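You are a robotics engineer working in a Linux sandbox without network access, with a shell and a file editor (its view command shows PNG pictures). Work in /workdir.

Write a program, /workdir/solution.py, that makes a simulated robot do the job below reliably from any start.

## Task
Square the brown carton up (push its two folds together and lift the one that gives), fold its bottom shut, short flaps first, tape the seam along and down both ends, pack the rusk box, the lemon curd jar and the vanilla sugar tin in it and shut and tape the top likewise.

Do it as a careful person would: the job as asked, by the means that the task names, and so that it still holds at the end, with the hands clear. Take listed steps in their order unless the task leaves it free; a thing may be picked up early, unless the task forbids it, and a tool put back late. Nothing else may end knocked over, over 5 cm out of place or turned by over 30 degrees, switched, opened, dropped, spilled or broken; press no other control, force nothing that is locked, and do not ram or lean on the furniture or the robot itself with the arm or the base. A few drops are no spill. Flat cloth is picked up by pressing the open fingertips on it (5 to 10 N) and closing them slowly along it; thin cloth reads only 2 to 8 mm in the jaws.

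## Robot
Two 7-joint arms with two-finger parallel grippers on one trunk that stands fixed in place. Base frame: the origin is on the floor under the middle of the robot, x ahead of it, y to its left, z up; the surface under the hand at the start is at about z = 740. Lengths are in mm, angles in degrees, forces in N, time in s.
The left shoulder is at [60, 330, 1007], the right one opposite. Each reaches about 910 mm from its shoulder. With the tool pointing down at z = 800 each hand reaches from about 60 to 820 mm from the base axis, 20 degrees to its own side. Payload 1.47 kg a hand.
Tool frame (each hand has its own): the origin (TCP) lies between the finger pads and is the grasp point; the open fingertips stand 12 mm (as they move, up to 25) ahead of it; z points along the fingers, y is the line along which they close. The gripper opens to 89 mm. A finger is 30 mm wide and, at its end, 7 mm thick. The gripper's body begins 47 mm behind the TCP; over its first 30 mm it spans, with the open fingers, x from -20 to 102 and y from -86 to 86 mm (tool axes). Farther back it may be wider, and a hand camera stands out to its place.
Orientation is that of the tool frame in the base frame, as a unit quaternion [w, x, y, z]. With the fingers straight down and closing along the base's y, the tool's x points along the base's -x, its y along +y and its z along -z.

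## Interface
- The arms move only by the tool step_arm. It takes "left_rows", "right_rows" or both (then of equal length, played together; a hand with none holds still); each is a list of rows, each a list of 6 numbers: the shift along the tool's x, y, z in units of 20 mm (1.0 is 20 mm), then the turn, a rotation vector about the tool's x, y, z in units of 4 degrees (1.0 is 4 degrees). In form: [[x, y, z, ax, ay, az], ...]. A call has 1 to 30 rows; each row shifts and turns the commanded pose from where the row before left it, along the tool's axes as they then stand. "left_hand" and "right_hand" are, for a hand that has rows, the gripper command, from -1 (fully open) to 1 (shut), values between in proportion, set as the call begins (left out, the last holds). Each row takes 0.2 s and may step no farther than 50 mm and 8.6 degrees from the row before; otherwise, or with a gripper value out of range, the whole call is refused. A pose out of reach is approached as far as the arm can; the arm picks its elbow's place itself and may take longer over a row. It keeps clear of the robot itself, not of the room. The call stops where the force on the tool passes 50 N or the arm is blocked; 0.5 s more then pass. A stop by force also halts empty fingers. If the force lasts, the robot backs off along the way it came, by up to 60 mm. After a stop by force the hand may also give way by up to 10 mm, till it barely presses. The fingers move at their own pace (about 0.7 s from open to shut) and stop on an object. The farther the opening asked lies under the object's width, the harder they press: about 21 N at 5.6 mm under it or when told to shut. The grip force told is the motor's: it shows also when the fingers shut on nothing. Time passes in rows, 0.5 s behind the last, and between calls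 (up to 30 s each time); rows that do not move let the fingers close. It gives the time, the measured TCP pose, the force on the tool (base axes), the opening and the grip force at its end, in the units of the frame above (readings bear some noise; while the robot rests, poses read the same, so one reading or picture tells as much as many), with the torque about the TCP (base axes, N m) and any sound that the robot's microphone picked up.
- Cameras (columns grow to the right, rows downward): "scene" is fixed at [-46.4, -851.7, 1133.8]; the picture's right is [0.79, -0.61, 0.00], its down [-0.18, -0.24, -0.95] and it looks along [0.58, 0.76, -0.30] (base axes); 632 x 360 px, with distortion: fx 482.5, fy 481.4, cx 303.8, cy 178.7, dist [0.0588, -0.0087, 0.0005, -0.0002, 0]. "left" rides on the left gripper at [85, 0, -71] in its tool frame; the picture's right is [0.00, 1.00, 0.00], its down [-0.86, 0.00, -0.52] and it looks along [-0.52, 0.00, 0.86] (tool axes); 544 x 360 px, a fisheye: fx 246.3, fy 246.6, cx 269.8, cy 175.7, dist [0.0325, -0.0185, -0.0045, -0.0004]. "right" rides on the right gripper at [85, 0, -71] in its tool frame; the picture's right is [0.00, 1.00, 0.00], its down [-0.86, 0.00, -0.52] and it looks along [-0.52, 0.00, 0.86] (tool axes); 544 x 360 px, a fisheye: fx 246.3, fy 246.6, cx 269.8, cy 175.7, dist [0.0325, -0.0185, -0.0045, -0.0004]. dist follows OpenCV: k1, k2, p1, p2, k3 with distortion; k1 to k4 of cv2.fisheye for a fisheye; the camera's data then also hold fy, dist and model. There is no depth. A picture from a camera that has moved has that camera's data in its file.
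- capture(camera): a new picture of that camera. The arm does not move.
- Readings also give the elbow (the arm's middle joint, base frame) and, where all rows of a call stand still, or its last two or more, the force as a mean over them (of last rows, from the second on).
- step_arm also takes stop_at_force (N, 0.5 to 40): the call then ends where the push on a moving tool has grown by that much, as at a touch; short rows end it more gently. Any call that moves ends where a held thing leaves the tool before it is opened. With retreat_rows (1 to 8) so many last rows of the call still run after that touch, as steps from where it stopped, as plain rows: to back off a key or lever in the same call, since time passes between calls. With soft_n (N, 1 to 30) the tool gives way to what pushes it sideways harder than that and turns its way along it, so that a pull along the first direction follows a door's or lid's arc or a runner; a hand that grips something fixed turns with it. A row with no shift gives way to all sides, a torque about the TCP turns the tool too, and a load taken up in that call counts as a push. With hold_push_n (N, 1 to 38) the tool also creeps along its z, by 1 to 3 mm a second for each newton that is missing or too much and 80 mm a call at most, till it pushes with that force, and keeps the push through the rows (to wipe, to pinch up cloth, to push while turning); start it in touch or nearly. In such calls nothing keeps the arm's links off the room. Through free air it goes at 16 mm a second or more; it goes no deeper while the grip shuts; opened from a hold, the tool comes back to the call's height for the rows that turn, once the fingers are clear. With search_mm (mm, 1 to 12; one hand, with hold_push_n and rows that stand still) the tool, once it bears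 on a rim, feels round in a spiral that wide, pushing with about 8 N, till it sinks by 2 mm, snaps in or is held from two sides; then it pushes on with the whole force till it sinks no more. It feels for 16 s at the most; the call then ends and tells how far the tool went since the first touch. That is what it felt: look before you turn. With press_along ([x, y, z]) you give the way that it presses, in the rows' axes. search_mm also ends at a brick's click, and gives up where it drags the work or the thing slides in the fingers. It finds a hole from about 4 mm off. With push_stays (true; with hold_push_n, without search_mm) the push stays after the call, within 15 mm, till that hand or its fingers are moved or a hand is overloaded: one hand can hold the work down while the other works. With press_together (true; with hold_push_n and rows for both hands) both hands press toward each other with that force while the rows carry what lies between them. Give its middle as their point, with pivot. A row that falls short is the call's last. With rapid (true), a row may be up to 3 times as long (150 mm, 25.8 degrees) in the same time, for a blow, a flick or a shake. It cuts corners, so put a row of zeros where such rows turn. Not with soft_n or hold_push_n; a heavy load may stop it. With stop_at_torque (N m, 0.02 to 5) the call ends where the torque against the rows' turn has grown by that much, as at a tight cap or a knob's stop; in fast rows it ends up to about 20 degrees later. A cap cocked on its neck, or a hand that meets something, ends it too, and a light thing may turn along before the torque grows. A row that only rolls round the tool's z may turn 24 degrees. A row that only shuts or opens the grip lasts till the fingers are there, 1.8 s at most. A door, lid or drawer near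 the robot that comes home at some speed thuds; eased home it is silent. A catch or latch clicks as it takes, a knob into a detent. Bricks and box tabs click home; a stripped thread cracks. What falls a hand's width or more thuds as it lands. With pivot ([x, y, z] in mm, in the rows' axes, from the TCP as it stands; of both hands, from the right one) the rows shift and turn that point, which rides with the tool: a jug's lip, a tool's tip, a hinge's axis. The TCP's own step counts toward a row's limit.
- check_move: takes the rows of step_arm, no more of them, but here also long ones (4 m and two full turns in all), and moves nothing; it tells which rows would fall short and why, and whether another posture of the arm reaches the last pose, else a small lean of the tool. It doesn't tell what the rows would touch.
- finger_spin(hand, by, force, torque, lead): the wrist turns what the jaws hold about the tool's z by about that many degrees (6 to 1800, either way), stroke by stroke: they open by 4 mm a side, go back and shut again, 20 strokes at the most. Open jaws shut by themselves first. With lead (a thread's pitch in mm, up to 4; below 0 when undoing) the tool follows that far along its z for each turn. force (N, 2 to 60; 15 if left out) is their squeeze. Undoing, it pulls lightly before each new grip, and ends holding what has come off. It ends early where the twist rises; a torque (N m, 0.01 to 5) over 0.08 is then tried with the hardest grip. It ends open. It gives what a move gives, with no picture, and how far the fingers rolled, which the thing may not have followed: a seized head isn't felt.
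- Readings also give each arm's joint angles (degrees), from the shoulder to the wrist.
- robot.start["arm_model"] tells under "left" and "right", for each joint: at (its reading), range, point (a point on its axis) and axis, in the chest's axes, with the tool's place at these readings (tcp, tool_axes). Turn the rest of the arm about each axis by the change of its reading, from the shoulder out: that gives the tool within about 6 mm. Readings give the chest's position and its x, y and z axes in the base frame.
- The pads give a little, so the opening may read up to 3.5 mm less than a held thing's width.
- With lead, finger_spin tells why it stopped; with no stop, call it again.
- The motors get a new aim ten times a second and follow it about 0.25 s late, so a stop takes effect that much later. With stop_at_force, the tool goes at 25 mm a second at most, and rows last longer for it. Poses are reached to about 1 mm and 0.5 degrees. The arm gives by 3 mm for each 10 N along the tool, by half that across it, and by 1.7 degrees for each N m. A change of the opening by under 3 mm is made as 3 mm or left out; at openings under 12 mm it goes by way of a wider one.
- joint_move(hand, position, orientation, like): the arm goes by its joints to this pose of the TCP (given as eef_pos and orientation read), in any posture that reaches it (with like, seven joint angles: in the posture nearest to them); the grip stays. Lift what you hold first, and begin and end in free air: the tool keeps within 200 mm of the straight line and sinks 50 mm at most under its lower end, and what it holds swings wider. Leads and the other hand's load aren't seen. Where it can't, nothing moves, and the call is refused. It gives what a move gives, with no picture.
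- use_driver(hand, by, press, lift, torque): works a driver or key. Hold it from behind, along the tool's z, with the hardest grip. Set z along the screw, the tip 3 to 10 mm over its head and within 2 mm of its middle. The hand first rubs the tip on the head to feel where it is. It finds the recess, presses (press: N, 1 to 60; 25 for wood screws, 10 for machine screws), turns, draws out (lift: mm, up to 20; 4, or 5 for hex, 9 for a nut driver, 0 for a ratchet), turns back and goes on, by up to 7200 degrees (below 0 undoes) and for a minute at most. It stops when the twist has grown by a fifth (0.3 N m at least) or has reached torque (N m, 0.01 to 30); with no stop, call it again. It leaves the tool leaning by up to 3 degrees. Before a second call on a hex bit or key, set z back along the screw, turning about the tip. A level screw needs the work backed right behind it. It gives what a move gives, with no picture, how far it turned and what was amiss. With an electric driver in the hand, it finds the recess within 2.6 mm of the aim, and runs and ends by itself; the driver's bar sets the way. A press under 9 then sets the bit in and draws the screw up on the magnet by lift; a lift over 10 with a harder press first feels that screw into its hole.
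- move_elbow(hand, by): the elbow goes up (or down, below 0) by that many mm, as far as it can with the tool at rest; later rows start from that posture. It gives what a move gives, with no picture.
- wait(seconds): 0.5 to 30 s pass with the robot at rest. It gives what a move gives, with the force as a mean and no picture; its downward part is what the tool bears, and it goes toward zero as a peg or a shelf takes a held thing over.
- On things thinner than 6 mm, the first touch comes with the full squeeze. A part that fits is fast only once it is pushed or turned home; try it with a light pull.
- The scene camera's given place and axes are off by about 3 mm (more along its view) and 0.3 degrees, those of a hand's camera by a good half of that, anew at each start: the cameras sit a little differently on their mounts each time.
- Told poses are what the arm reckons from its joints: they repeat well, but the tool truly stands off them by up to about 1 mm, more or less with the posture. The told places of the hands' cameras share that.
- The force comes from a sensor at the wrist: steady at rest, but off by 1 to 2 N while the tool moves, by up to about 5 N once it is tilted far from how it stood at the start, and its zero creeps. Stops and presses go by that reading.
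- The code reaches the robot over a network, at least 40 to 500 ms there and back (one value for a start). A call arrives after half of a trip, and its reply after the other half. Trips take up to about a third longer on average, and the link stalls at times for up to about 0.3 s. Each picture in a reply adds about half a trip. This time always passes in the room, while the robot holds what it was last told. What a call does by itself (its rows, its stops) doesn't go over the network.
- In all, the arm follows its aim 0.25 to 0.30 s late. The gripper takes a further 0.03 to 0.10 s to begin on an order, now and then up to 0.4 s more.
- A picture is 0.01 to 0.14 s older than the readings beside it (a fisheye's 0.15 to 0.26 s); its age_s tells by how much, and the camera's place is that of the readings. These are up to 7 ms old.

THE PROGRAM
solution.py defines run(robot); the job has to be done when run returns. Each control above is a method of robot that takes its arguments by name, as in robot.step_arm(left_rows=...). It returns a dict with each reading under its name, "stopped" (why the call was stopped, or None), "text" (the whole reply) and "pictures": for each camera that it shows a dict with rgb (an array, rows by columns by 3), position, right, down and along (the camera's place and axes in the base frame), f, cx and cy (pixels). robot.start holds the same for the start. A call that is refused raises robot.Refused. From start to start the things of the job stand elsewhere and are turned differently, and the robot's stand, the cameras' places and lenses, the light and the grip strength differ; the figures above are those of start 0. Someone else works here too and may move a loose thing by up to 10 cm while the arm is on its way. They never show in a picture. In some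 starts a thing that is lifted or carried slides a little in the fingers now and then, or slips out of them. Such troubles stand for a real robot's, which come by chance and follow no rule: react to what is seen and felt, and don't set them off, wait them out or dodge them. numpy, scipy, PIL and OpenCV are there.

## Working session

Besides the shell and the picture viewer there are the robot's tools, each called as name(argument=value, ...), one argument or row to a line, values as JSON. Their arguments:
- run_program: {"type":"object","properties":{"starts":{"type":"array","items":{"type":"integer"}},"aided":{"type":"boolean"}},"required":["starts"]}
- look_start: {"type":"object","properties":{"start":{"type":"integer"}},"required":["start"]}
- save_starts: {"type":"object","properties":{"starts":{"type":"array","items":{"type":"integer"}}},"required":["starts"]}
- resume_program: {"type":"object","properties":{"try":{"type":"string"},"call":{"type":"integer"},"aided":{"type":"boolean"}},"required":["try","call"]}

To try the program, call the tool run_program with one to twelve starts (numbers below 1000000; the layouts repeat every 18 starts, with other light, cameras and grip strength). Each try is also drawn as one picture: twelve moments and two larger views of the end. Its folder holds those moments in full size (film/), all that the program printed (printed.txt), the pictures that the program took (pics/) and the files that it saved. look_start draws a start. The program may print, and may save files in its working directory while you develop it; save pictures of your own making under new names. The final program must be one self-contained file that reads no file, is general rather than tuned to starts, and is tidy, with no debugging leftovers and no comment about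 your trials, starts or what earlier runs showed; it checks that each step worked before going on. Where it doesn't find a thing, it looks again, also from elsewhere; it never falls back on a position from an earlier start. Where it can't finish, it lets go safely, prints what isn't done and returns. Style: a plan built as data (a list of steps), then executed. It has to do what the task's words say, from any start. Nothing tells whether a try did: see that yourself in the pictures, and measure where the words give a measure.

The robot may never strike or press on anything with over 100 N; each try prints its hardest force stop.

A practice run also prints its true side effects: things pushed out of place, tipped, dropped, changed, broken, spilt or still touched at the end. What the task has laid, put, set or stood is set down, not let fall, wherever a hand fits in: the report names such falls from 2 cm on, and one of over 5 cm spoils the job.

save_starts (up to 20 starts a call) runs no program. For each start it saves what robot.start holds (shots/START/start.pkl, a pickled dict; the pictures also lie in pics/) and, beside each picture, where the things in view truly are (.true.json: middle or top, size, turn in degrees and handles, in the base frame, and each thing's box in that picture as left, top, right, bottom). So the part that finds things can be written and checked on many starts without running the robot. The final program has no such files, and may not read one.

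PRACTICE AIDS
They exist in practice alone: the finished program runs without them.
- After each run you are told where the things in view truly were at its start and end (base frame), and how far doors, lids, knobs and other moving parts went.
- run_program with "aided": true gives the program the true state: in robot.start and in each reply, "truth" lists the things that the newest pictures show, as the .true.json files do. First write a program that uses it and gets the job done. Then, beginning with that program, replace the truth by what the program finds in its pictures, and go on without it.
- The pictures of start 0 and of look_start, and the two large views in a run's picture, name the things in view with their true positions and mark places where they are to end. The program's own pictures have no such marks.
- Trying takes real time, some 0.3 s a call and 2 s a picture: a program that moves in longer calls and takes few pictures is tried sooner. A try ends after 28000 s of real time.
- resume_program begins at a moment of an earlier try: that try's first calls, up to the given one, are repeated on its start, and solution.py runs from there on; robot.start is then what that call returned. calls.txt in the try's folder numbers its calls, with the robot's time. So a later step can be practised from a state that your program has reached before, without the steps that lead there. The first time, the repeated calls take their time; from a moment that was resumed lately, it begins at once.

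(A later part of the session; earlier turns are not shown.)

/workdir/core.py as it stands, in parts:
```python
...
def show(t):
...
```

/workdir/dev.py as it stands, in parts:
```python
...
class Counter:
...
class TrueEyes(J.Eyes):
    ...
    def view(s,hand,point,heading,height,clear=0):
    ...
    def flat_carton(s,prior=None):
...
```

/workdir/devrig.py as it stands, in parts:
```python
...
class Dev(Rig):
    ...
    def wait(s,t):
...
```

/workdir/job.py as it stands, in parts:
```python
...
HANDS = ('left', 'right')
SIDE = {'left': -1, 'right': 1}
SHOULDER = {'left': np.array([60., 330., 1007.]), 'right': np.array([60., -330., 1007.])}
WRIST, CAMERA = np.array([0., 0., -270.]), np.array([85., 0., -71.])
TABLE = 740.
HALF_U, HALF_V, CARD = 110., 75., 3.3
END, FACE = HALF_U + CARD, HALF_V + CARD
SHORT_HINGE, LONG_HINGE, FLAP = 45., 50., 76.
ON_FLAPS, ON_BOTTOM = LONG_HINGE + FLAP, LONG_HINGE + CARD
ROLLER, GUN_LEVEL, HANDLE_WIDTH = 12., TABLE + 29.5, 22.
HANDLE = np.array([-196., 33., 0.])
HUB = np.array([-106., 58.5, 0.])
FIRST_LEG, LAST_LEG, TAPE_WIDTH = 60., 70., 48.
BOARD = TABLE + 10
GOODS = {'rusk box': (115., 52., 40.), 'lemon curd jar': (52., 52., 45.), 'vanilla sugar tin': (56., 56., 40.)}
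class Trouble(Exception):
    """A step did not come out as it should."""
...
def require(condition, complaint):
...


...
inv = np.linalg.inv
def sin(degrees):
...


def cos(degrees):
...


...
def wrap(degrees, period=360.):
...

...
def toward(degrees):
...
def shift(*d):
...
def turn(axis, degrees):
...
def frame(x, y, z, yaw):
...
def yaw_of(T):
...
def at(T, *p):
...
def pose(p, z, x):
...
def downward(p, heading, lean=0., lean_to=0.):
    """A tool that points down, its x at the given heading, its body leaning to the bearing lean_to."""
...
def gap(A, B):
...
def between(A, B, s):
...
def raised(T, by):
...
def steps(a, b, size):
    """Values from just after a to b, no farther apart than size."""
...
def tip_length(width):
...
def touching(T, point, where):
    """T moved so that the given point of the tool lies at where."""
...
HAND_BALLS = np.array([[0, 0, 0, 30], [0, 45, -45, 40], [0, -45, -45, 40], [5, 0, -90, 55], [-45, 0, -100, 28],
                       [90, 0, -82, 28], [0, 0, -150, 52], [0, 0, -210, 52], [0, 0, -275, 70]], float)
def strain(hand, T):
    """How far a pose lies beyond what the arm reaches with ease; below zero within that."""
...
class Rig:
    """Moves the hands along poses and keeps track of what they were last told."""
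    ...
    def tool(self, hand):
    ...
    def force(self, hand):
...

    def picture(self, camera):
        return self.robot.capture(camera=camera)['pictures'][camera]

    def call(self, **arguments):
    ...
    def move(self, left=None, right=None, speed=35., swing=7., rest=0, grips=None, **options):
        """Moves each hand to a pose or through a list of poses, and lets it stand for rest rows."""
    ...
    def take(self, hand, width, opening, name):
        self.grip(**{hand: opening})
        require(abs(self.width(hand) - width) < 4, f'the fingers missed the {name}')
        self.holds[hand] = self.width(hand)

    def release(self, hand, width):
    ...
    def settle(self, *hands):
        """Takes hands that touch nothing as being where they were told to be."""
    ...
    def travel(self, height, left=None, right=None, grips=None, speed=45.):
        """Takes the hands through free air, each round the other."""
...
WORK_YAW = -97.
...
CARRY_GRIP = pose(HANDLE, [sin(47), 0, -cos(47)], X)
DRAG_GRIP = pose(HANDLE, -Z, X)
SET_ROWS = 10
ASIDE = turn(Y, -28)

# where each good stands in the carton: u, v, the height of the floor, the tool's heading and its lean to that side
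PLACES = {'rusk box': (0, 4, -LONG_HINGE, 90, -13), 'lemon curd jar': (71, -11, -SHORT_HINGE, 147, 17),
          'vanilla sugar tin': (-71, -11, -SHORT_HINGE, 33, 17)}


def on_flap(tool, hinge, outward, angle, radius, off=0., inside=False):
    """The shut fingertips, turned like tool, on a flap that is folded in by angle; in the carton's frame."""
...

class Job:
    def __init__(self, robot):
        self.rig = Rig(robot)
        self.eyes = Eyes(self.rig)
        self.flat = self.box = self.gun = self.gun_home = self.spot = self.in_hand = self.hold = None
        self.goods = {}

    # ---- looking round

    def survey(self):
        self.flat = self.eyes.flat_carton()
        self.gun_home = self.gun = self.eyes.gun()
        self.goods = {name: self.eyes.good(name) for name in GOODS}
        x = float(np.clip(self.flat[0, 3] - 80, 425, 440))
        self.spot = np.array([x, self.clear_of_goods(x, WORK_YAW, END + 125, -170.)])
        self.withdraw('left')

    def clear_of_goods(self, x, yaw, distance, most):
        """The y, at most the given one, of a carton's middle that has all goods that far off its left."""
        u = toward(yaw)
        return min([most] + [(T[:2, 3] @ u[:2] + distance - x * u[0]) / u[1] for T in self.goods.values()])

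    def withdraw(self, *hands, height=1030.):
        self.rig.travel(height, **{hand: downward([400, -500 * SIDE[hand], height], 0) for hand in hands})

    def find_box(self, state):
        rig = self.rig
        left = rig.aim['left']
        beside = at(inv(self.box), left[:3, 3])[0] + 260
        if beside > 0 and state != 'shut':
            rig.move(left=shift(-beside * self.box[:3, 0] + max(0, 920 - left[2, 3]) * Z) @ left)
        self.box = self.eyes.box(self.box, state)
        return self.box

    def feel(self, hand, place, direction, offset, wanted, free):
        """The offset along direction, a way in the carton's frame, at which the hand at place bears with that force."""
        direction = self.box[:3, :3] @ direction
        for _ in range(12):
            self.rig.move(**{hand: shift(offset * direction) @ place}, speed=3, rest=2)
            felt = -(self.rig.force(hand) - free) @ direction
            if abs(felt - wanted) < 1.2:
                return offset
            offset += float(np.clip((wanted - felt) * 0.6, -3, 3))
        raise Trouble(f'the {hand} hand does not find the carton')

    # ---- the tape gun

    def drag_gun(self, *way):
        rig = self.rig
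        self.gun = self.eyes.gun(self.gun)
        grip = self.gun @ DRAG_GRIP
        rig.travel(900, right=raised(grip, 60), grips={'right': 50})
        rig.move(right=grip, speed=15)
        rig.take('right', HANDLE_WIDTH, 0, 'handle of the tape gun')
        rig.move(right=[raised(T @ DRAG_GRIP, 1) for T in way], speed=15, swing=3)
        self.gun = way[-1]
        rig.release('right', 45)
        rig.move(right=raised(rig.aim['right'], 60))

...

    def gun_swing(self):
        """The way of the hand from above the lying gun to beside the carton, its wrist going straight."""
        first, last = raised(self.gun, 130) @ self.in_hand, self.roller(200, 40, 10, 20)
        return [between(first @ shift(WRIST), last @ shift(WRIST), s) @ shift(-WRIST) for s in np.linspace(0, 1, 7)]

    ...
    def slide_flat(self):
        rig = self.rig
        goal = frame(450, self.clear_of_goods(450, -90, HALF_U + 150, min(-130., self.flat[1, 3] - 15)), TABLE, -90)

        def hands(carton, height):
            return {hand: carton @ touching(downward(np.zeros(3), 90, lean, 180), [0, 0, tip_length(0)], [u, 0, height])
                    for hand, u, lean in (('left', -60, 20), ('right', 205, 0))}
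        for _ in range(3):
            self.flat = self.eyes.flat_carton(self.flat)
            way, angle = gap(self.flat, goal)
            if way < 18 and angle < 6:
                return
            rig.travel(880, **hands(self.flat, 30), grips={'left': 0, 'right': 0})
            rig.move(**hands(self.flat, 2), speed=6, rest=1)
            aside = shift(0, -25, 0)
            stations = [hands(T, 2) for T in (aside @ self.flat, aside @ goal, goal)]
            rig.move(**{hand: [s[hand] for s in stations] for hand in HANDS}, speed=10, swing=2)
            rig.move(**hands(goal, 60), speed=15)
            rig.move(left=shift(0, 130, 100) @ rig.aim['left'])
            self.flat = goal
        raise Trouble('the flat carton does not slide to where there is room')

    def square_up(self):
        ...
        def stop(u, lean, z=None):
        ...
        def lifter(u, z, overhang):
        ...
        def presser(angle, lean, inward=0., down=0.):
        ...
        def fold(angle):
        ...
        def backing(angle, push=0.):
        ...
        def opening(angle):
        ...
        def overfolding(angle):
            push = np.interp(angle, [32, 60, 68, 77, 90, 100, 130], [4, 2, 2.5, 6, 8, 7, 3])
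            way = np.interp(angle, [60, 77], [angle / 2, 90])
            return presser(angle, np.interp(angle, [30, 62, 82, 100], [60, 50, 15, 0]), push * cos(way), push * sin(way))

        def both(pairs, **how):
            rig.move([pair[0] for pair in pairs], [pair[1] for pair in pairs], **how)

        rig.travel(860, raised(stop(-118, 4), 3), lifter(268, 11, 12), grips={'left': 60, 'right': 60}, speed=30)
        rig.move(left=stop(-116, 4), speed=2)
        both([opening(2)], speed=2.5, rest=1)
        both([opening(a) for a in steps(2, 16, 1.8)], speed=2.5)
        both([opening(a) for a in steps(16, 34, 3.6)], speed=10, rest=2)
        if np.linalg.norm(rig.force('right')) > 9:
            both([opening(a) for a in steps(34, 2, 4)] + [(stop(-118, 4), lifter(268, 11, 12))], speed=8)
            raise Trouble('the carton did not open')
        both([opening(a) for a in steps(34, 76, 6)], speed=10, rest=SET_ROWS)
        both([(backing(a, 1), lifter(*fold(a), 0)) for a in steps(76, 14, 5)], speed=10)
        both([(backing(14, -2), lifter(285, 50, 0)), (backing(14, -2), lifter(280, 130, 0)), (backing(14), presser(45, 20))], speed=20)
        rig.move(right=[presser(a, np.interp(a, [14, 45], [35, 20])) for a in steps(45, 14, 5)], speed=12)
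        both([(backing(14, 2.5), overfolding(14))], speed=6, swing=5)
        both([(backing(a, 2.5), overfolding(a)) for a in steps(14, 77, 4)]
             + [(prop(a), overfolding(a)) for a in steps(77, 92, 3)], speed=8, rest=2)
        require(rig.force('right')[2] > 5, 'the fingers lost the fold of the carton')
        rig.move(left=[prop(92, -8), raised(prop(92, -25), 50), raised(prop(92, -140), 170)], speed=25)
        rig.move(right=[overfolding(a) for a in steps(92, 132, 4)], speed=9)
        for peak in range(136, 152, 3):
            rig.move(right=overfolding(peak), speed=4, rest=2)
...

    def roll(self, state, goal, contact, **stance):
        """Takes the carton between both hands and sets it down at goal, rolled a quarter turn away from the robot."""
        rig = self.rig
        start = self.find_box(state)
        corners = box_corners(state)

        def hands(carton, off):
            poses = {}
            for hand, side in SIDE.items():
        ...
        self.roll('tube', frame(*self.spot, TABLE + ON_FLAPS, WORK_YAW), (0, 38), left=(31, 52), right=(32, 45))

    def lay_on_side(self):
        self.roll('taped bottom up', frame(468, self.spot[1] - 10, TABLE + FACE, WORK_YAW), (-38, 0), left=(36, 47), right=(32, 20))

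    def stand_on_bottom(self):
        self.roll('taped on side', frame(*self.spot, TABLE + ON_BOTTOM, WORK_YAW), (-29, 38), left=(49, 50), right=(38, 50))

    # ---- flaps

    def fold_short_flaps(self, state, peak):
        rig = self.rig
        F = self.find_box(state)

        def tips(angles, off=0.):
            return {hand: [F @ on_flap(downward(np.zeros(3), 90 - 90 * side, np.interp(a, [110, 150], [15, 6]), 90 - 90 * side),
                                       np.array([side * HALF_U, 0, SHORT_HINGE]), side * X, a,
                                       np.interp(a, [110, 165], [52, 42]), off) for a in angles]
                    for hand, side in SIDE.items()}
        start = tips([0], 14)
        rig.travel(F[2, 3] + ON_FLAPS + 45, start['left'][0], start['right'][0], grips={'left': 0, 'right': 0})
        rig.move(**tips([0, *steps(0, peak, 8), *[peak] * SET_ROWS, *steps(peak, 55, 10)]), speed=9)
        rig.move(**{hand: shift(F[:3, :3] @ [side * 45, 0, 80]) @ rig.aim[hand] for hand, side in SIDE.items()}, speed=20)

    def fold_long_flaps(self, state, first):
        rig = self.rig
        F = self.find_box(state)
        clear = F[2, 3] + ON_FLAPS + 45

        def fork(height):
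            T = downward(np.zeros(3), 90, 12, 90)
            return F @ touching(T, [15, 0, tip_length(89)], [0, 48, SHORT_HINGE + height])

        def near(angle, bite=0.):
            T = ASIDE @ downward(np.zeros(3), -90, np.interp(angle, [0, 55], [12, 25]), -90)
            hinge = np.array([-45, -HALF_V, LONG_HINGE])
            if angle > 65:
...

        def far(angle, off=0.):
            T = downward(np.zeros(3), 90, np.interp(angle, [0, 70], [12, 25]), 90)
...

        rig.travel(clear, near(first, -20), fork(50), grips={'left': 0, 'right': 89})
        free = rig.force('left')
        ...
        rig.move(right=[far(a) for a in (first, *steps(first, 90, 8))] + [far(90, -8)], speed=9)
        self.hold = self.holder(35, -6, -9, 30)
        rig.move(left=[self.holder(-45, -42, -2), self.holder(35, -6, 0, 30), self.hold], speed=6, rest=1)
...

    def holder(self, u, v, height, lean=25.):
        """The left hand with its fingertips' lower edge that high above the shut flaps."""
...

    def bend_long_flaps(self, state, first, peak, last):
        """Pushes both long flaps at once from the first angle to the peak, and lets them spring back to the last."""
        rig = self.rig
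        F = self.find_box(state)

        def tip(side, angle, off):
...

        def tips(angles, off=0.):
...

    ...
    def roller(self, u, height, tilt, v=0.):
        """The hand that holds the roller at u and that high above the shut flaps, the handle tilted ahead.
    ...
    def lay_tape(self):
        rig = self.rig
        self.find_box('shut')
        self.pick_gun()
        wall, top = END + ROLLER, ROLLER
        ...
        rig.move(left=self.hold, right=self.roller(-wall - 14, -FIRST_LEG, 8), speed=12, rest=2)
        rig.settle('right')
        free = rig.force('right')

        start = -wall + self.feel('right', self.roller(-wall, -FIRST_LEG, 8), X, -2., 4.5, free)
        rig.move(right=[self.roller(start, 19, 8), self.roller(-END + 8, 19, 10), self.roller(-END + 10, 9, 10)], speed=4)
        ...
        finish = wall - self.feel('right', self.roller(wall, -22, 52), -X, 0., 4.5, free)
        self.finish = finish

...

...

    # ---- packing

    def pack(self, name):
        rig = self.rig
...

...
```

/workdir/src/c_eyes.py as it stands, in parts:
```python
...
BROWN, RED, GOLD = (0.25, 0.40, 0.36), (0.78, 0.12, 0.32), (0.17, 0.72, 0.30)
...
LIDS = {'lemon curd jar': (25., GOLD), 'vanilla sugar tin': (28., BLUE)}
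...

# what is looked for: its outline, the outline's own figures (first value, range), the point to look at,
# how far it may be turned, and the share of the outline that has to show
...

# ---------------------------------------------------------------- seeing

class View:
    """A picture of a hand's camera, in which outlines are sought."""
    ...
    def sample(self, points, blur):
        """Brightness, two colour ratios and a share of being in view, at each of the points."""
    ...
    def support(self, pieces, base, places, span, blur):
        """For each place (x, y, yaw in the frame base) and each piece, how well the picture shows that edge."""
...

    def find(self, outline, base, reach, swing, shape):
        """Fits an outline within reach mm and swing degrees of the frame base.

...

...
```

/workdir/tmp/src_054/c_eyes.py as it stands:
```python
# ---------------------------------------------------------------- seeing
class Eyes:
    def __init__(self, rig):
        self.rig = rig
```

```bash
cd /workdir; python - <<'E'
p='src/c_eyes.py';s=open(p).read()
a=s.index("# what is looked for");b=s.index("# ---------------------------------------------------------------- seeing")
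s=s[:a]+'''# A thing to look for: its outline, the outline's own figures (first value and range), the point to look at,
# how far it may be turned from where it is expected, and the share of the outline that has to show.
Sought = collections.namedtuple('Sought', 'name outline figures middle swing least')
Fit = collections.namedtuple('Fit', 'name pose figures score')

SKEW, UNEVEN, RIM = {'skew': (0, 5)}, {'uneven': (0, 5)}, (0, 0, ON_FLAPS - 10)
CARTON = {sought.name: sought for sought in (
    Sought('flat', flat_outline, {}, (75, 0, 20), 40, 0.42),
    Sought('half open', flat_outline, {'angle': (28, 20)}, (75, 0, 40), 24, 0.42),
    Sought('squared', functools.partial(lying_outline, ON_FLAPS), {}, (0, 0, FACE + 40), 24, 0.42),
    Sought('on its side', functools.partial(lying_outline, ON_BOTTOM), {}, (0, -35, FACE), 24, 0.42),
    Sought('open', open_outline, {'skew': (0, 10), 'long': (0, 14)}, RIM, 24, 0.42),
    Sought('spread', open_outline, {**SKEW, 'long': (-52, 14), **UNEVEN}, (0, 0, ON_FLAPS), 24, 0.4),
    Sought('shorts in', open_outline, {'left': (72, 24), 'right': (72, 24), **SKEW, 'long': (0, 10), **UNEVEN}, RIM, 24, 0.42),
    Sought('ajar', open_outline, {'long': (54, 16), **UNEVEN, **SKEW}, RIM, 24, 0.42),
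    Sought('held shut', shut_outline, SKEW, (70, 10, ON_BOTTOM), 8, 0.33),
    Sought('shut', shut_outline, SKEW, (0, 0, ON_BOTTOM), 24, 0.42))}
GUN = {side: Sought(name, functools.partial(gun_outline, side), {}, (-190, side * HANDLE[1], 14), 180, 0.6)
       for side, name in ((1, 'tape gun'), (-1, 'upturned tape gun'))}
WARES = {name: Sought(name, functools.partial(good_outline, name), {'rise': (0, 12)}, (0, 0, size[2]),
                      0 if name in LIDS else 90, 0.55) for name, size in GOODS.items()}
TAPE = {end: Sought('tape', functools.partial(tape_outline, end), {'aside': (0, 18)}, (0, 0, 0), 0, 0.35) for end in (-1, 0, 1)}


'''+s[b:]
a=s.index("    def find(self, outline")
s=s[:a]+'''    def find(self, sought, guess, reach, swing):
        """The best fit of the thing within reach mm and swing degrees of the guess, which has the benefit of the doubt."""
        middle = np.array([*sought.middle[:2], 0])
        base = guess @ shift(middle)

        def outline(figures):
            return np.concatenate(sought.outline(**figures)) - [*middle, 0, 0, 0, 0, 0, 0]

        figures = {name: first for name, (first, _) in sought.figures.items()}
        pieces = outline(figures)
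        notch = 450 / np.linalg.norm(pieces[..., :2], axis=-1).max()
        shifts, turns = (step * np.arange(-int(far / step), int(far / step) + 1) for far, step in ((reach, 6.), (swing, notch)))
        places = np.stack(np.meshgrid(shifts, shifts, turns, indexing='ij'), axis=-1)
        scores, likely, colour = np.zeros(places.shape[:3]), np.ones(places.shape[:2], bool), pieces[-1, 0, 6:]
        if reach and tuple(colour) != BROWN:
            seen = self.sample(at(base, places[:, :, 0] * [1, 1, 0] + sought.middle[2] * Z), 2.5)
            likely = np.linalg.norm(seen[..., 1:3] - colour[:2], axis=-1) < 1.3 * colour[2]
        for row in np.flatnonzero(likely.any(1)):
            tried = places[row, likely[row]].reshape(-1, 3)
            scores[row, likely[row]] = self.support(pieces, base, tried, 5, 2.5).mean(1).reshape(-1, len(turns))
        peaks = (scores == ndimage.maximum_filter(scores, 3)) & (scores > 0)
        seeds = [np.zeros(3), *places[peaks][np.argsort(-scores[peaks])[:5]]]
        moves = np.array(list(itertools.product((0, -1, 1), repeat=3))) * [2.5, 2.5, notch / 3 * (swing > 0)] * (reach > 0)
        fits = [self.refine(outline, sought.figures, base, seed, moves) for seed in seeds]
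        place, figures, score = max(fits, key=lambda fit: fit[2] + 0.04 * (np.hypot(*fit[0][:2]) < 25))
        return Fit(sought.name, base @ frame(*place[:2], 0, place[2]) @ shift(-middle), figures, score)

    def refine(self, outline, ranges, base, place, moves):
        figures = {name: first for name, (first, _) in ranges.items()}
        for share, span, blur in ((1, 4, 2.5), (0.5, 3, 1.5), (0.25, 2, 1), (0.1, 2, 1)):
            for name, (_, spread) in ranges.items():
                options = [{**figures, name: figures[name] + share ** 1.5 * spread * step} for step in np.linspace(-1, 1, 11)]
                figures = max(options, key=lambda option: self.support(outline(option), base, place[None], span, blur).mean())
            pieces = outline(figures)
            for _ in range(4):
                place = place + share * moves[self.support(pieces, base, place + share * moves, span, blur).mean(1).argmax()]
        return place, figures, float(self.support(pieces, base, place[None], 3, 1.5).mean())


class Eyes:
    """Takes the hands' cameras to where things can be seen from above."""

    STATIONS = {'left': [(460, 150), (430, 380), (600, 100)], 'right': [(450, -330), (450, -600), (680, -420)]}

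    def __init__(self, rig):
        self.rig = rig
        self.last = None

    @staticmethod
    def above(point, heading=0., height=300.):
        return touching(downward(np.zeros(3), heading, 14, heading + 180), CAMERA, point + height * Z)

    def over(self, station):
        return self.above(np.array([*station, TABLE]), 0, 430)

    def look(self, hand, tool=None):
        if tool is not None and max(gap(tool, self.rig.aim[hand])) > 6:
            self.rig.travel(max(tool[2, 3], 1030), **{hand: tool})
        self.last = View(self.rig.picture(hand))
        return self.last

    @staticmethod
    def best(view, options, guess, reach):
        """The option that shows best, and by how much it does what it has to."""
        for most in (24, 180):
            fits = [(view.find(sought, guess, reach, min(most, sought.swing)), sought) for sought in options]
            fit, sought = max(fits, key=lambda pair: pair[0].score / pair[1].least)
            if fit.score >= sought.least or sought.swing <= most:
                break
        return fit, sought, fit.score / sought.least

    def follow(self, hand, options, guess, heading=0.):
        """Looks down on where a thing is expected, goes after it if it lies elsewhere, and looks again if in doubt."""
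        sought, offsets = options[0], [(0, 0, 300), (25, 40, 340), (-25, -40, 380)]
        for _ in range(5):
            x, y, height = offsets[0]
            point = at(guess, sought.middle) + [x, y, 0]
            fit, found, sureness = self.best(self.look(hand, self.above(point, heading, height)), options, guess, 130)
            near = np.linalg.norm((at(fit.pose, found.middle) - point)[:2]) < 40 + np.hypot(x, y)
            if near and sureness >= 1:
                return fit
            if sureness >= 0.7 and not near:
                guess, sought = fit.pose, found
            elif not (offsets := offsets[1:]):
                break
        return None

    def search(self, hands, options, level, yaw):
        """Looks over the table for a thing that lies at that level."""
        for hand in hands:
            for station in self.STATIONS[hand]:
                guess = frame(*station, level, yaw) @ shift(*-np.array(options[0].middle[:2]), 0)
                fit, _, sureness = self.best(self.look(hand, self.over(station)), options, guess, 290)
                if 0.6 <= sureness < 1:
                    fit = self.follow(hand, options, fit.pose)
                if sureness >= 0.6 and fit:
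                    return fit
        return None


'''
open(p,'w').write(s)

p='src/b_rig.py';s=open(p).read()
s=s.replace("""    def picture(self, camera):
""","""    def picture(self, camera):
        self.reading = self.robot.wait(seconds=0.5)
""")
s=s.replace("""        require(abs(self.width(hand) - width) < 4, f'the fingers missed the {name}')
        self.holds""","""        if abs(self.width(hand) - width) > 4:
            self.release(hand, min(88, max(width, self.width(hand)) + 15))
            raise Trouble(f'the fingers missed the {name}')
        self.holds""")
open(p,'w').write(s)
E
python - <<'E'
p='/workdir/src/d_job.py';s=open(p).read()
def swap(a,b,new):
    global s
    i=s.index(a);j=s.index(b,i) if b else len(s);s=s[:i]+new+s[j:]
swap("class Job:","    def feel(",'''class Job:
    def __init__(self, robot):
        self.rig = Rig(robot)
        self.eyes = Eyes(self.rig)
        self.flat = self.box = self.spot = self.hold = None
        self.gun = self.gun_home = self.in_hand = None
        self.parked = self.opened = False
        self.goods, self.packed = {}, set()

    # ---- looking round

    def survey(self):
        eyes = self.eyes
        self.rig.travel(1030, **{hand: eyes.over(eyes.STATIONS[hand][0]) for hand in HANDS})
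        for name in GOODS:
            self.goods[name] = found(eyes.search(['left'], [WARES[name]], BOARD, 0), name).pose
        self.withdraw('left')
        self.flat = found(eyes.search(['right'], [CARTON['flat']], TABLE, -92), 'flat carton').pose
        self.gun = found(eyes.search(['right'], [GUN[1]], GUN_LEVEL, 0), 'tape gun').pose
        x = float(np.clip(self.flat[0, 3] - 80, 425, 440))
        self.spot = np.array([x, self.clear_of_goods(x, WORK_YAW, END + 125, -170.)])

    def clear_of_goods(self, x, yaw, distance, most):
        """The y, at most the given one, of a carton's middle that has all goods that far off its left."""
        u = toward(yaw)
        return min([most] + [(T[:2, 3] @ u[:2] + distance - x * u[0]) / u[1] for T in self.goods.values()])

    def withdraw(self, *hands):
        goals = {hand: downward([400, -500 * SIDE[hand], 1030], 0) for hand in hands}
        if any(max(gap(goal, self.rig.aim[hand])) > 10 for hand, goal in goals.items()):
            self.rig.travel(1030, **goals)

    def see_carton(self, guess, *states):
        fit = self.eyes.follow('right', [CARTON[state] for state in states], guess, yaw_of(guess) + 90)
        require(fit, f'the carton is not seen {" or ".join(states)}')
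        return fit

    def find_box(self, *states):
        rig = self.rig
        left = rig.aim['left']
        beside = at(inv(self.box), left[:3, 3])[0] + 260
        if beside > 0 and 'held shut' not in states:
            rig.move(left=shift(-beside * self.box[:3, 0] + max(0, 920 - left[2, 3]) * Z) @ left)
        fit = self.see_carton(self.box, *states)
        self.box = fit.pose
        return fit

''')
swap("    def drag_gun(","    def gun_swing(",'''    def find_gun(self):
        options = [GUN[1], GUN[-1]]
        heading = float(np.clip(wrap(yaw_of(self.gun), 180), -30, 30))
        fit = self.eyes.follow('right', options, self.gun, heading) or self.eyes.search(['right'], options, GUN_LEVEL, 0)
        self.gun = found(fit, 'tape gun').pose
        return fit

    def drag_gun(self, *way):
        rig = self.rig
        grip = self.gun @ DRAG_GRIP
        rig.travel(900, right=raised(grip, 60), grips={'right': 50})
        seen = self.eyes.look('right').find(GUN[1], self.gun, 12, 5)
        require(gap(seen.pose @ DRAG_GRIP, grip)[0] < 9 and seen.score > 0.2, 'the tape gun is no longer where it was')
        rig.move(right=grip, speed=15)
        rig.take('right', HANDLE_WIDTH, 0, 'handle of the tape gun')
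        rig.move(right=[raised(T @ DRAG_GRIP, 1) for T in way], speed=15, swing=3)
        self.gun = way[-1]
        rig.release('right', 45)
        rig.move(right=raised(rig.aim['right'], 60))

    def parking(self):
        return frame(735, at(self.gun_home, HUB)[1] - 25, GUN_LEVEL, 5) @ shift(-HUB)

    def park_gun(self):
        if self.parked:
            return
        require(self.find_gun().name == GUN[1].name, 'the tape gun lies upturned')
        if self.box is None:
            self.gun_home = self.gun
        self.drag_gun(shift(10, -20, 0) @ self.gun, self.parking())
        self.parked = True

    def return_gun(self):
        self.find_gun()
        room = at(inv(self.box) @ self.gun_home, HUB)[0] - END - 70
        home = shift(0, np.clip(room, -35, 0), 0) @ self.gun_home
        self.drag_gun(shift(60, -20, 0) @ home, home)

    def pick_gun(self):
        rig = self.rig
        self.parked = False
        require(self.find_gun().name == GUN[1].name and gap(self.gun, self.parking())[0] < 40, 'the tape gun is not at hand')
        grip = self.gun @ CARRY_GRIP
        rig.travel(880, right=raised(grip, 14), grips={'right': 44})
        require(rig.move(right=raised(grip, -9), speed=2, stop_at_force=4), 'the hand does not meet the tape gun')
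        rig.take('right', HANDLE_WIDTH, 0, 'handle of the tape gun')
        self.in_hand = inv(self.gun) @ rig.tool('right')
        self.check_grip()
        rig.move(right=raised(self.gun, 35) @ self.in_hand, speed=8)

    def check_grip(self):
        self.eyes.look('right')

    def put_gun_down(self):
        rig = self.rig
        self.gun = self.parking()
        rig.move(right=self.gun_swing()[::-1] + [raised(self.gun, 35) @ self.in_hand], speed=22, swing=5)
        self.check_grip()
        rig.move(right=raised(self.gun, -10) @ self.in_hand, speed=4, stop_at_force=5)
        rig.release('right', 44)
        rig.move(right=raised(rig.aim['right'], 70))
        self.in_hand, self.parked = None, True

''')
s=s.replace('''            self.flat = self.eyes.flat_carton(self.flat)
            way, angle = gap(self.flat, goal)
            if way < 18 and angle < 6:
                return
''','''            fit = self.see_carton(self.flat, 'flat', *['half open'] * self.opened)
            self.flat, self.opened = fit.pose, fit.figures.get('angle', 0) > 10
            way, angle = gap(self.flat, goal)
            if self.opened or way < 18 and angle < 6:
                return
''')
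a=s.index("        rig.travel(860, raised(stop(-118, 4), 3)");b=s.index("        rig.move(right=[presser(a, np.interp(a, [14, 45]")
s=s[:a]+'''        def push_open():
            rig.travel(860, raised(stop(-118, 4), 3), lifter(268, 11, 12), grips={'left': 60, 'right': 60}, speed=30)
            rig.move(left=stop(-116, 4), speed=2)
            both([opening(2)], speed=2.5, rest=1)
            require(rig.force('right')[1] < -10, 'the folds of the carton are not between the hands')
            both([opening(a) for a in steps(2, 16, 1.8)], speed=2.5)
            both([opening(a) for a in steps(16, 34, 3.6)], speed=10, rest=2)
            if np.linalg.norm(rig.force('right')) > 9:
                both([opening(a) for a in steps(34, 2, 4)] + [(stop(-118, 4), lifter(268, 11, 12))], speed=8)
                raise Trouble('the carton did not open')
            self.opened = True
            both([opening(a) for a in steps(34, 76, 6)], speed=10, rest=SET_ROWS)
            both([(backing(a, 1), lifter(*fold(a), 0)) for a in steps(76, 14, 5)], speed=10)
            both([(backing(14, -2), lifter(285, 50, 0)), (backing(14, -2), lifter(280, 130, 0))], speed=20)

        if self.opened:
            rig.travel(930, backing(14, -8), presser(55, 20), grips={'left': 60, 'right': 60}, speed=30)
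        else:
            push_open()
        both([(backing(14), presser(45, 20))], speed=20)
'''+s[b:]
swap("    def roll(self","    # ---- flaps",'''    def carry(self, end, corners, contact, stance):
        """Takes the carton between both hands, by its end walls, and sets it down with its frame at end."""
        rig, start = self.rig, self.box

        def hands(carton, off):
            poses = {}
            for hand, side in SIDE.items():
                slope, wrist = stance[hand]
                T = pose(np.zeros(3), [-side * cos(slope), 0, -sin(slope)], -Z)
                T = touching(T, [-15, 0, tip_length(45)], [side * (END + off), 0, 0])
                poses[hand] = carton @ shift(0, *contact) @ turn(X, wrist) @ T
            return poses

        def squeeze(carton):
            return (rig.force('right') - rig.force('left')) @ carton[:3, 0] / 2

        def lifted(s):
            T = between(start, end, s)
            return raised(T, TABLE + 10 - at(T, corners)[:, 2].min())

        rig.travel(start[2, 3] + corners[:, 2].max() + 60, **hands(start, 32), grips={'left': 45, 'right': 45})
        rig.move(**hands(start, 18), speed=12, rest=2)
        free, off = squeeze(start), -4.
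        for _ in range(5):
            rig.move(**hands(start, off), speed=3, rest=2)
            missing = 8 - (squeeze(start) - free)
            if abs(missing) < 1.2:
                break
            off -= float(np.clip(missing * 0.7, -3, 3))
        require(abs(missing) < 3, 'the carton is not between the hands')
        path = [hands(lifted(s), off) for s in np.linspace(0, 1, 16)]
        rig.move(**{hand: [p[hand] for p in path] for hand in HANDS}, speed=16, swing=6, rest=2)
        rig.move(**hands(raised(end, -0.5), off), speed=4, rest=1)
        rig.move(**{hand: [T, raised(T, 60)] for hand, T in hands(end, 22).items()}, speed=15)

    def roll(self, state, result, height, offset, contact, left, right):
        """Rolls the carton a quarter turn away from the robot; its middle ends that high and that far off its spot."""
        self.find_box(state)
        start, goal = self.box, frame(*(self.spot + offset), TABLE + height, WORK_YAW)
        self.carry(goal @ turn(X, -90), box_corners(*EXTENT[state]), contact, {'left': left, 'right': right})
        self.box = goal
        try:
            self.find_box(result)
        except Trouble:
            self.box = start
            raise

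''')
swap("    def fold_short_flaps(","        def tips(angles","""    def fold_short_flaps(self, peak):
        rig = self.rig
        F = self.find_box('open', 'shorts in').pose

""")
s=s.replace('''    def fold_long_flaps(self, state, first):
        rig = self.rig
        F = self.find_box(state)
        clear = F[2, 3] + ON_FLAPS + 45
''','''    def fold_long_flaps(self):
        rig = self.rig
        fit = self.find_box('shorts in', *['ajar', 'shut'] * self.folded)
        F, clear = fit.pose, fit.pose[2, 3] + ON_FLAPS + 45
        near_angle, far_angle = (fit.figures.get('long', 88) + side * fit.figures.get('uneven', 0) for side in (-1, 1))
''')
s=s.replace("self.parked = self.opened = False","self.parked = self.opened = self.folded = False")
a=s.index("        rig.travel(clear, near(first, -20)");b=s.index("        self.hold = self.holder(35")
s=s[:a]+'''        if fit.name == 'shorts in':
            require(min(fit.figures['left'], fit.figures['right']) > 45, 'a short flap is not folded in')
            rig.travel(clear, near(near_angle, -20), fork(50), grips={'left': 0, 'right': 89})
            free = rig.force('left')
            rig.move(near(near_angle, -3), fork(-5), speed=6, rest=1)
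            bite = self.feel('left', near(near_angle), -Z, 2., 6, free)
            self.folded = True
            rig.move(left=[near(a, bite) for a in (*steps(near_angle, 65, 5), *steps(65, 73, 2), *steps(73, 90, 5))]
                     + [self.holder(-45, -42, -15)], speed=7, rest=2)
            require((rig.force('left') - free)[2] > 5, 'the first long flap did not go down')
            rig.move(right=fork(40), speed=10)
            rig.travel(clear, right=far(far_angle, 25), grips={'right': 0})
            rig.move(right=[far(a) for a in (far_angle, *steps(far_angle, 90, 8))] + [far(90, -8)], speed=9)
        else:
            angles = [min(near_angle, far_angle) - 5, *steps(min(near_angle, far_angle) - 5, 90, 6)]
            rig.travel(clear, near_face(angles[0], 20), far(angles[0], 20), grips={'left': 0, 'right': 0})
            rig.move([near_face(a) for a in angles] + [self.holder(-45, -42, -15)], [far(a) for a in angles] + [far(90, -8)], speed=7)
'''+s[b:]
a=s.index("        def near(angle, bite=0.)");b=s.index("        def far(angle")
s=s[:a]+'''        def near_tool(angle):
            return ASIDE @ downward(np.zeros(3), -90, np.interp(angle, [0, 55], [12, 25]), -90)

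        def near_face(angle, off=0., radius=47.):
            return F @ on_flap(near_tool(angle), np.array([-45, -HALF_V, LONG_HINGE]), -Y, angle, radius, off)

        def near(angle, bite=0.):
            if angle > 65:
                return near_face(angle, 0, np.interp(angle, [65, 73], [74, 47]))
            along, outer = Z * cos(angle) + Y * sin(angle), Z * sin(angle) - Y * cos(angle)
            edge = [-45, -HALF_V, LONG_HINGE] + (FLAP - bite * np.interp(angle, [35, 62], [1, 0])) * along + CARD * outer
            return F @ touching(near_tool(angle), [0, 6, tip_length(0)], edge)

'''+s[b:]
s=s.replace('''    def bend_long_flaps(self, state, first, peak, last):
        """Pushes both long flaps at once from the first angle to the peak, and lets them spring back to the last."""
        rig = self.rig
        F = self.find_box(state)
''','''    def spread_long_flaps(self):
        """Bends the long top flaps outward, which makes room for the hand."""
        if self.find_box('open', 'spread').name == 'open':
            self.bend_long_flaps(0, -97, -40)
        self.folded = False
        self.find_box('spread')

    def raise_long_flaps(self):
        """Bends them back until they stand about upright, but not in the short flaps' way."""
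        for peak in (4, 16, 28, 36):
            angle = self.find_box('spread', 'open').figures['long']
            if -16 < angle < 4:
                return
            if angle < 0:
                self.bend_long_flaps(angle + 5, peak, -18)
            else:
                self.bend_long_flaps(angle, -20 - peak / 2, 0)
        raise Trouble('the long flaps do not stand upright')

    def bend_long_flaps(self, first, peak, last):
        """Pushes both long flaps at once from the first angle to the peak, and lets them spring back to the last."""
        rig, F = self.rig, self.box
''')
s=s.replace("        self.find_box('shut')\n        self.pick_gun()","        self.find_box('held shut')\n        self.pick_gun()")
s=s.replace("""        rig.settle('right')
        free = rig.force('right')

""","""        rig.settle('right')
        self.check_grip()
        free = rig.force('right')
""")
swap("        self.finish = finish","    # ---- packing",'''        rig.move(right=self.roller(finish, -LAST_LEG, 52), speed=4, rest=2)
        for tilt in (38, 33):
            rig.move(right=self.roller(finish, -LAST_LEG, tilt), swing=2, rest=2)

    def leave_tape(self):
        rig = self.rig
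        wall = END + ROLLER
        rig.move(right=[self.roller(wall + 40, -LAST_LEG, 36), self.roller(wall + 60, 0, 20)], speed=8, swing=4, rest=2)
        rig.move(left=[self.holder(-20, -68, 10, 32), self.holder(-150, -66, 110)], speed=20)
        self.put_gun_down()

    def check_tape(self):
        F = self.find_box('shut').pose
        seen = {0: self.eyes.last}
        tools = {hand: self.eyes.above(at(F, side * 270, 0, ON_BOTTOM), yaw_of(F) + 90, 200) for hand, side in SIDE.items()}
        self.rig.travel(F[2, 3] + ON_BOTTOM + 110, **tools)
        seen.update({side: self.eyes.look(hand) for hand, side in SIDE.items()})
        for end, where in ((0, 'along the seam'), (-1, 'down the left end'), (1, 'down the right end')):
            require(seen[end].find(TAPE[end], F, 0, 0).score > TAPE[end].least, f'there is no tape {where}')

''')
swap("    def pack(self",None,'''    def inside(self, name):
        """Where the last look into the carton shows the good, if it does."""
        u, v, floor, heading, _ = PLACES[name]
        fit = self.eyes.last.find(WARES[name], self.box @ frame(u, v, floor, heading), 170, WARES[name].swing)
        u, v, _ = at(inv(self.box), fit.pose[:3, 3])
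        return fit.pose if fit.score > 0.8 * WARES[name].least and abs(u) < HALF_U and abs(v) < HALF_V else None

    def find_good(self, name):
        hands = sorted(HANDS, key=lambda hand: abs(self.goods[name][1, 3] + 60 - SHOULDER[hand][1]))
        self.withdraw(hands[1])
        fit = self.eyes.follow(hands[0], [WARES[name]], self.goods[name])
        if not fit:
            self.withdraw(hands[0])
            fit = self.eyes.search(hands, [WARES[name]], BOARD, 0)
        self.note_good(found(fit, name))

    def note_good(self, fit):
        level = min((TABLE, BOARD), key=lambda z: abs(fit.pose[2, 3] + fit.figures['rise'] - z))
        self.goods[fit.name] = frame(*fit.pose[:2, 3], level, yaw_of(fit.pose))

    def choose_grip(self, name, hand, grip, place):
        """The cost of taking the good with that hand, and the good's frame turned the best way for it."""
        good = self.goods[name]
        others = [T for other, T in self.goods.items() if other != name and other not in self.packed]

        def cost(T):
            fingers = at(T, [[0, 44, 0], [0, -44, 0]])
            room = min([50] + [np.linalg.norm(p - other[:3, 3]) for p in fingers for other in others])
            body = at(inv(self.box) @ T @ grip, HAND_BALLS[:, :3])
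            spare = np.linalg.norm(np.maximum(abs(body) - [END, FACE + 60, ON_FLAPS], 0), axis=1) - HAND_BALLS[:, 3]
            room = min(room, spare.min() + 25)
            return (max(-40, *(strain(hand, P @ grip) for P in (T, raised(T, 150), raised(place, 150))))
                    + 2 * (50 - room) + max(0, at(T, 130, 0, 0)[0] - 600) / 3 + gap(T, place)[1] / 30)
        turns = np.arange(0, 360, 15 if name in LIDS else 180)
        return min(((cost(T), T) for T in (good @ turn(Z, yaw) for yaw in turns)), key=lambda option: option[0])

    def reach_for(self, name, grip, place):
        """Brings a hand over a good that stands outside the carton. Tells which hand, and the good's frame."""
        rig, clear = self.rig, self.box[2, 3] + ON_FLAPS + 70
        hand = min(HANDS, key=lambda hand: self.choose_grip(name, hand, grip, place)[0])
        self.withdraw('right' if hand == 'left' else 'left')
        T = self.choose_grip(name, hand, grip, place)[1]
        rig.travel(clear, **{hand: raised(T @ grip, 85)}, grips={hand: GOODS[name][1] + 20})
        fit = self.eyes.look(hand).find(WARES[name], self.goods[name], 18, min(12, WARES[name].swing))
        require(fit.score > 0.8 * WARES[name].least, f'the {name} is no longer where it was')
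        aimed = self.goods[name]
        self.note_good(fit)
        return hand, self.goods[name] @ inv(aimed) @ T

    def pack(self, name):
        rig = self.rig
        F = self.find_box('spread').pose
        u, v, floor, heading, lean = PLACES[name]
        place, width = F @ frame(u, v, floor, heading), GOODS[name][1]
        grip = downward([0 if name in LIDS else 4, 0, 28], 0, lean, 0) @ shift(0, 0, -16)
        fallen = self.inside(name)
        if fallen is None:
            self.find_good(name)
            hand, T = self.reach_for(name, grip, place)
            rig.move(**{hand: raised(T @ grip, 35)}, speed=20)
        else:
            hand, T = 'right', fallen @ turn(Z, 180 * (gap(fallen, place)[1] > 90))
            self.withdraw('left')
            rig.travel(F[2, 3] + ON_FLAPS + 65, right=raised(T @ grip, 150), grips={hand: width + 12})
        require(not rig.move(**{hand: T @ grip}, speed=5, stop_at_force=6), f'the fingers do not get round the {name}')
        rig.take(hand, width - 1, width - 9, name)
        try:
            rig.travel(F[2, 3] + ON_FLAPS + 65, **{hand: raised(place @ grip, 150)}, speed=25)
            rig.move(**{hand: raised(place @ grip, 25)}, speed=12)
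            rig.move(**{hand: raised(place @ grip, -8)}, speed=3, stop_at_force=3)
        finally:
            self.goods[name] = frame(*rig.aim[hand][:2, 3], BOARD, 0)
        rig.release(hand, width + 6)
        rig.move(**{hand: raised(rig.aim[hand], 160)}, speed=15)
        self.find_box('spread')
        require(self.inside(name) is not None, f'the {name} is not seen in the carton')
        self.packed.add(name)

    # ---- when a step has gone wrong

    def let_go(self):
        """Sets down what the hands hold and takes them out of the way."""
        rig = self.rig
        rig.settle(*HANDS)
        if 'right' not in rig.holds and self.in_hand is not None:
            self.gun, self.in_hand = frame(*at(rig.aim['right'] @ inv(self.in_hand), HUB)[:2], GUN_LEVEL, 0) @ shift(-HUB), None
        free = [hand for hand in HANDS if hand not in rig.holds]
        if free:
            backed = {hand: rig.aim[hand] @ shift(0, 0, -15) for hand in free}
            rig.move(**{hand: [T, raised(T, max(0, 1000 - T[2, 3]))] for hand, T in backed.items()}, speed=20)
        for hand in list(rig.holds):
            if self.in_hand is not None:
                rig.move(right=raised(rig.aim[hand], max(0, self.roller(0, 40, 10)[2, 3] - rig.aim[hand][2, 3])), speed=15)
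                self.put_gun_down()
                continue
            rig.move(**{hand: raised(rig.aim[hand], TABLE + 30 - rig.aim[hand][2, 3])}, speed=5, stop_at_force=4)
            rig.release(hand, rig.width(hand) + 12)
            rig.move(**{hand: raised(rig.aim[hand], 1000 - rig.aim[hand][2, 3])}, speed=20)
        for hand in HANDS:
            self.withdraw(hand)


def found(fit, name):
    require(fit, f'the {name} is nowhere to be seen')
    return fit


def box_corners(near, far, low, high):
    return np.array(list(itertools.product((-END, END), (near, far), (low, high))))


''')
s=s.replace("ASIDE = turn(Y, -28)\n","""ASIDE = turn(Y, -28)

# how far the carton reaches from its frame: near, far, low and high
EXTENT = {'squared': (-ON_FLAPS, ON_FLAPS, -FACE, FACE), 'on its side': (-ON_FLAPS, ON_BOTTOM, -FACE, FACE),
          'shut': (-FACE, FACE, -ON_FLAPS, ON_BOTTOM)}
""")
open(p,'w').write(s)
open('/workdir/src/e_plan.py','w').write('''# ---------------------------------------------------------------- the plan

# A step: what it is for, the method that does it, its arguments, and the step to go on from if it fails.
Step = collections.namedtuple('Step', 'what action arguments fallback', defaults=((), 0))
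TRIES = 5


def shut_and_tape(side, short_peak):
    return [
        Step(f'fold the short {side} flaps', Job.fold_short_flaps, (short_peak,)),
        Step('have the tape gun at hand', Job.park_gun),
        Step(f'fold the long {side} flaps', Job.fold_long_flaps),
        Step(f'tape the {side} seam and both ends', Job.lay_tape, fallback=-2),
        Step('put the tape gun down', Job.leave_tape, fallback=1),
        Step('have the tape gun out of the way', Job.park_gun),
        Step(f'check the tape on the {side}', Job.check_tape, fallback=-4)]


PLAN = [
    Step('find the things', Job.survey),
    Step('move the tape gun out of the way', Job.park_gun),
    Step('slide the flat carton to where there is room', Job.slide_flat),
    Step('square the carton up', Job.square_up, fallback=-1),
    Step('stand the carton bottom up', Job.roll, ('squared', 'open', ON_FLAPS, (0, 0), (0, 38), (31, 52), (32, 45))),
    *shut_and_tape('bottom', 145),
    Step('lay the carton on its side', Job.roll, ('shut', 'on its side', FACE, (40, -10), (-38, 0), (36, 47), (32, 20))),
    Step('stand the carton on its bottom', Job.roll, ('on its side', 'open', ON_BOTTOM, (0, 0), (-29, 38), (49, 50), (38, 50))),
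    Step('spread the long top flaps', Job.spread_long_flaps),
    *[Step(f'pack the {name}', Job.pack, (name,)) for name in GOODS],
    Step('raise the long top flaps', Job.raise_long_flaps),
    *shut_and_tape('top', 122),
    Step('put the tape gun back', Job.return_gun),
    Step('take the hands clear', Job.withdraw, HANDS)]


def execute(job, plan, refusal, index=0):
    """Works through the steps. Returns those that are left undone."""
    failures = collections.Counter()
    while index < len(plan):
        step = plan[index]
        try:
            step.action(job, *step.arguments)
            index += 1
        except (Trouble, refusal) as trouble:
            print(f'Could not {step.what}: {trouble}.')
            failures[index] += 1
            for _ in range(3):
                try:
                    job.let_go()
                    break
                except (Trouble, refusal) as further:
                    print(f'While letting go: {further}.')
            if failures[index] >= TRIES:
                return plan[index:]
            index += step.fallback
    return []


def run(robot):
    undone = execute(Job(robot), PLAN, robot.Refused)
    print('Not done: ' + '; '.join(step.what for step in undone) + '.' if undone else 'The carton is packed, shut and taped.')
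''')
E
./build.sh; wc -l job.py
```

```text
1243 job.py
```

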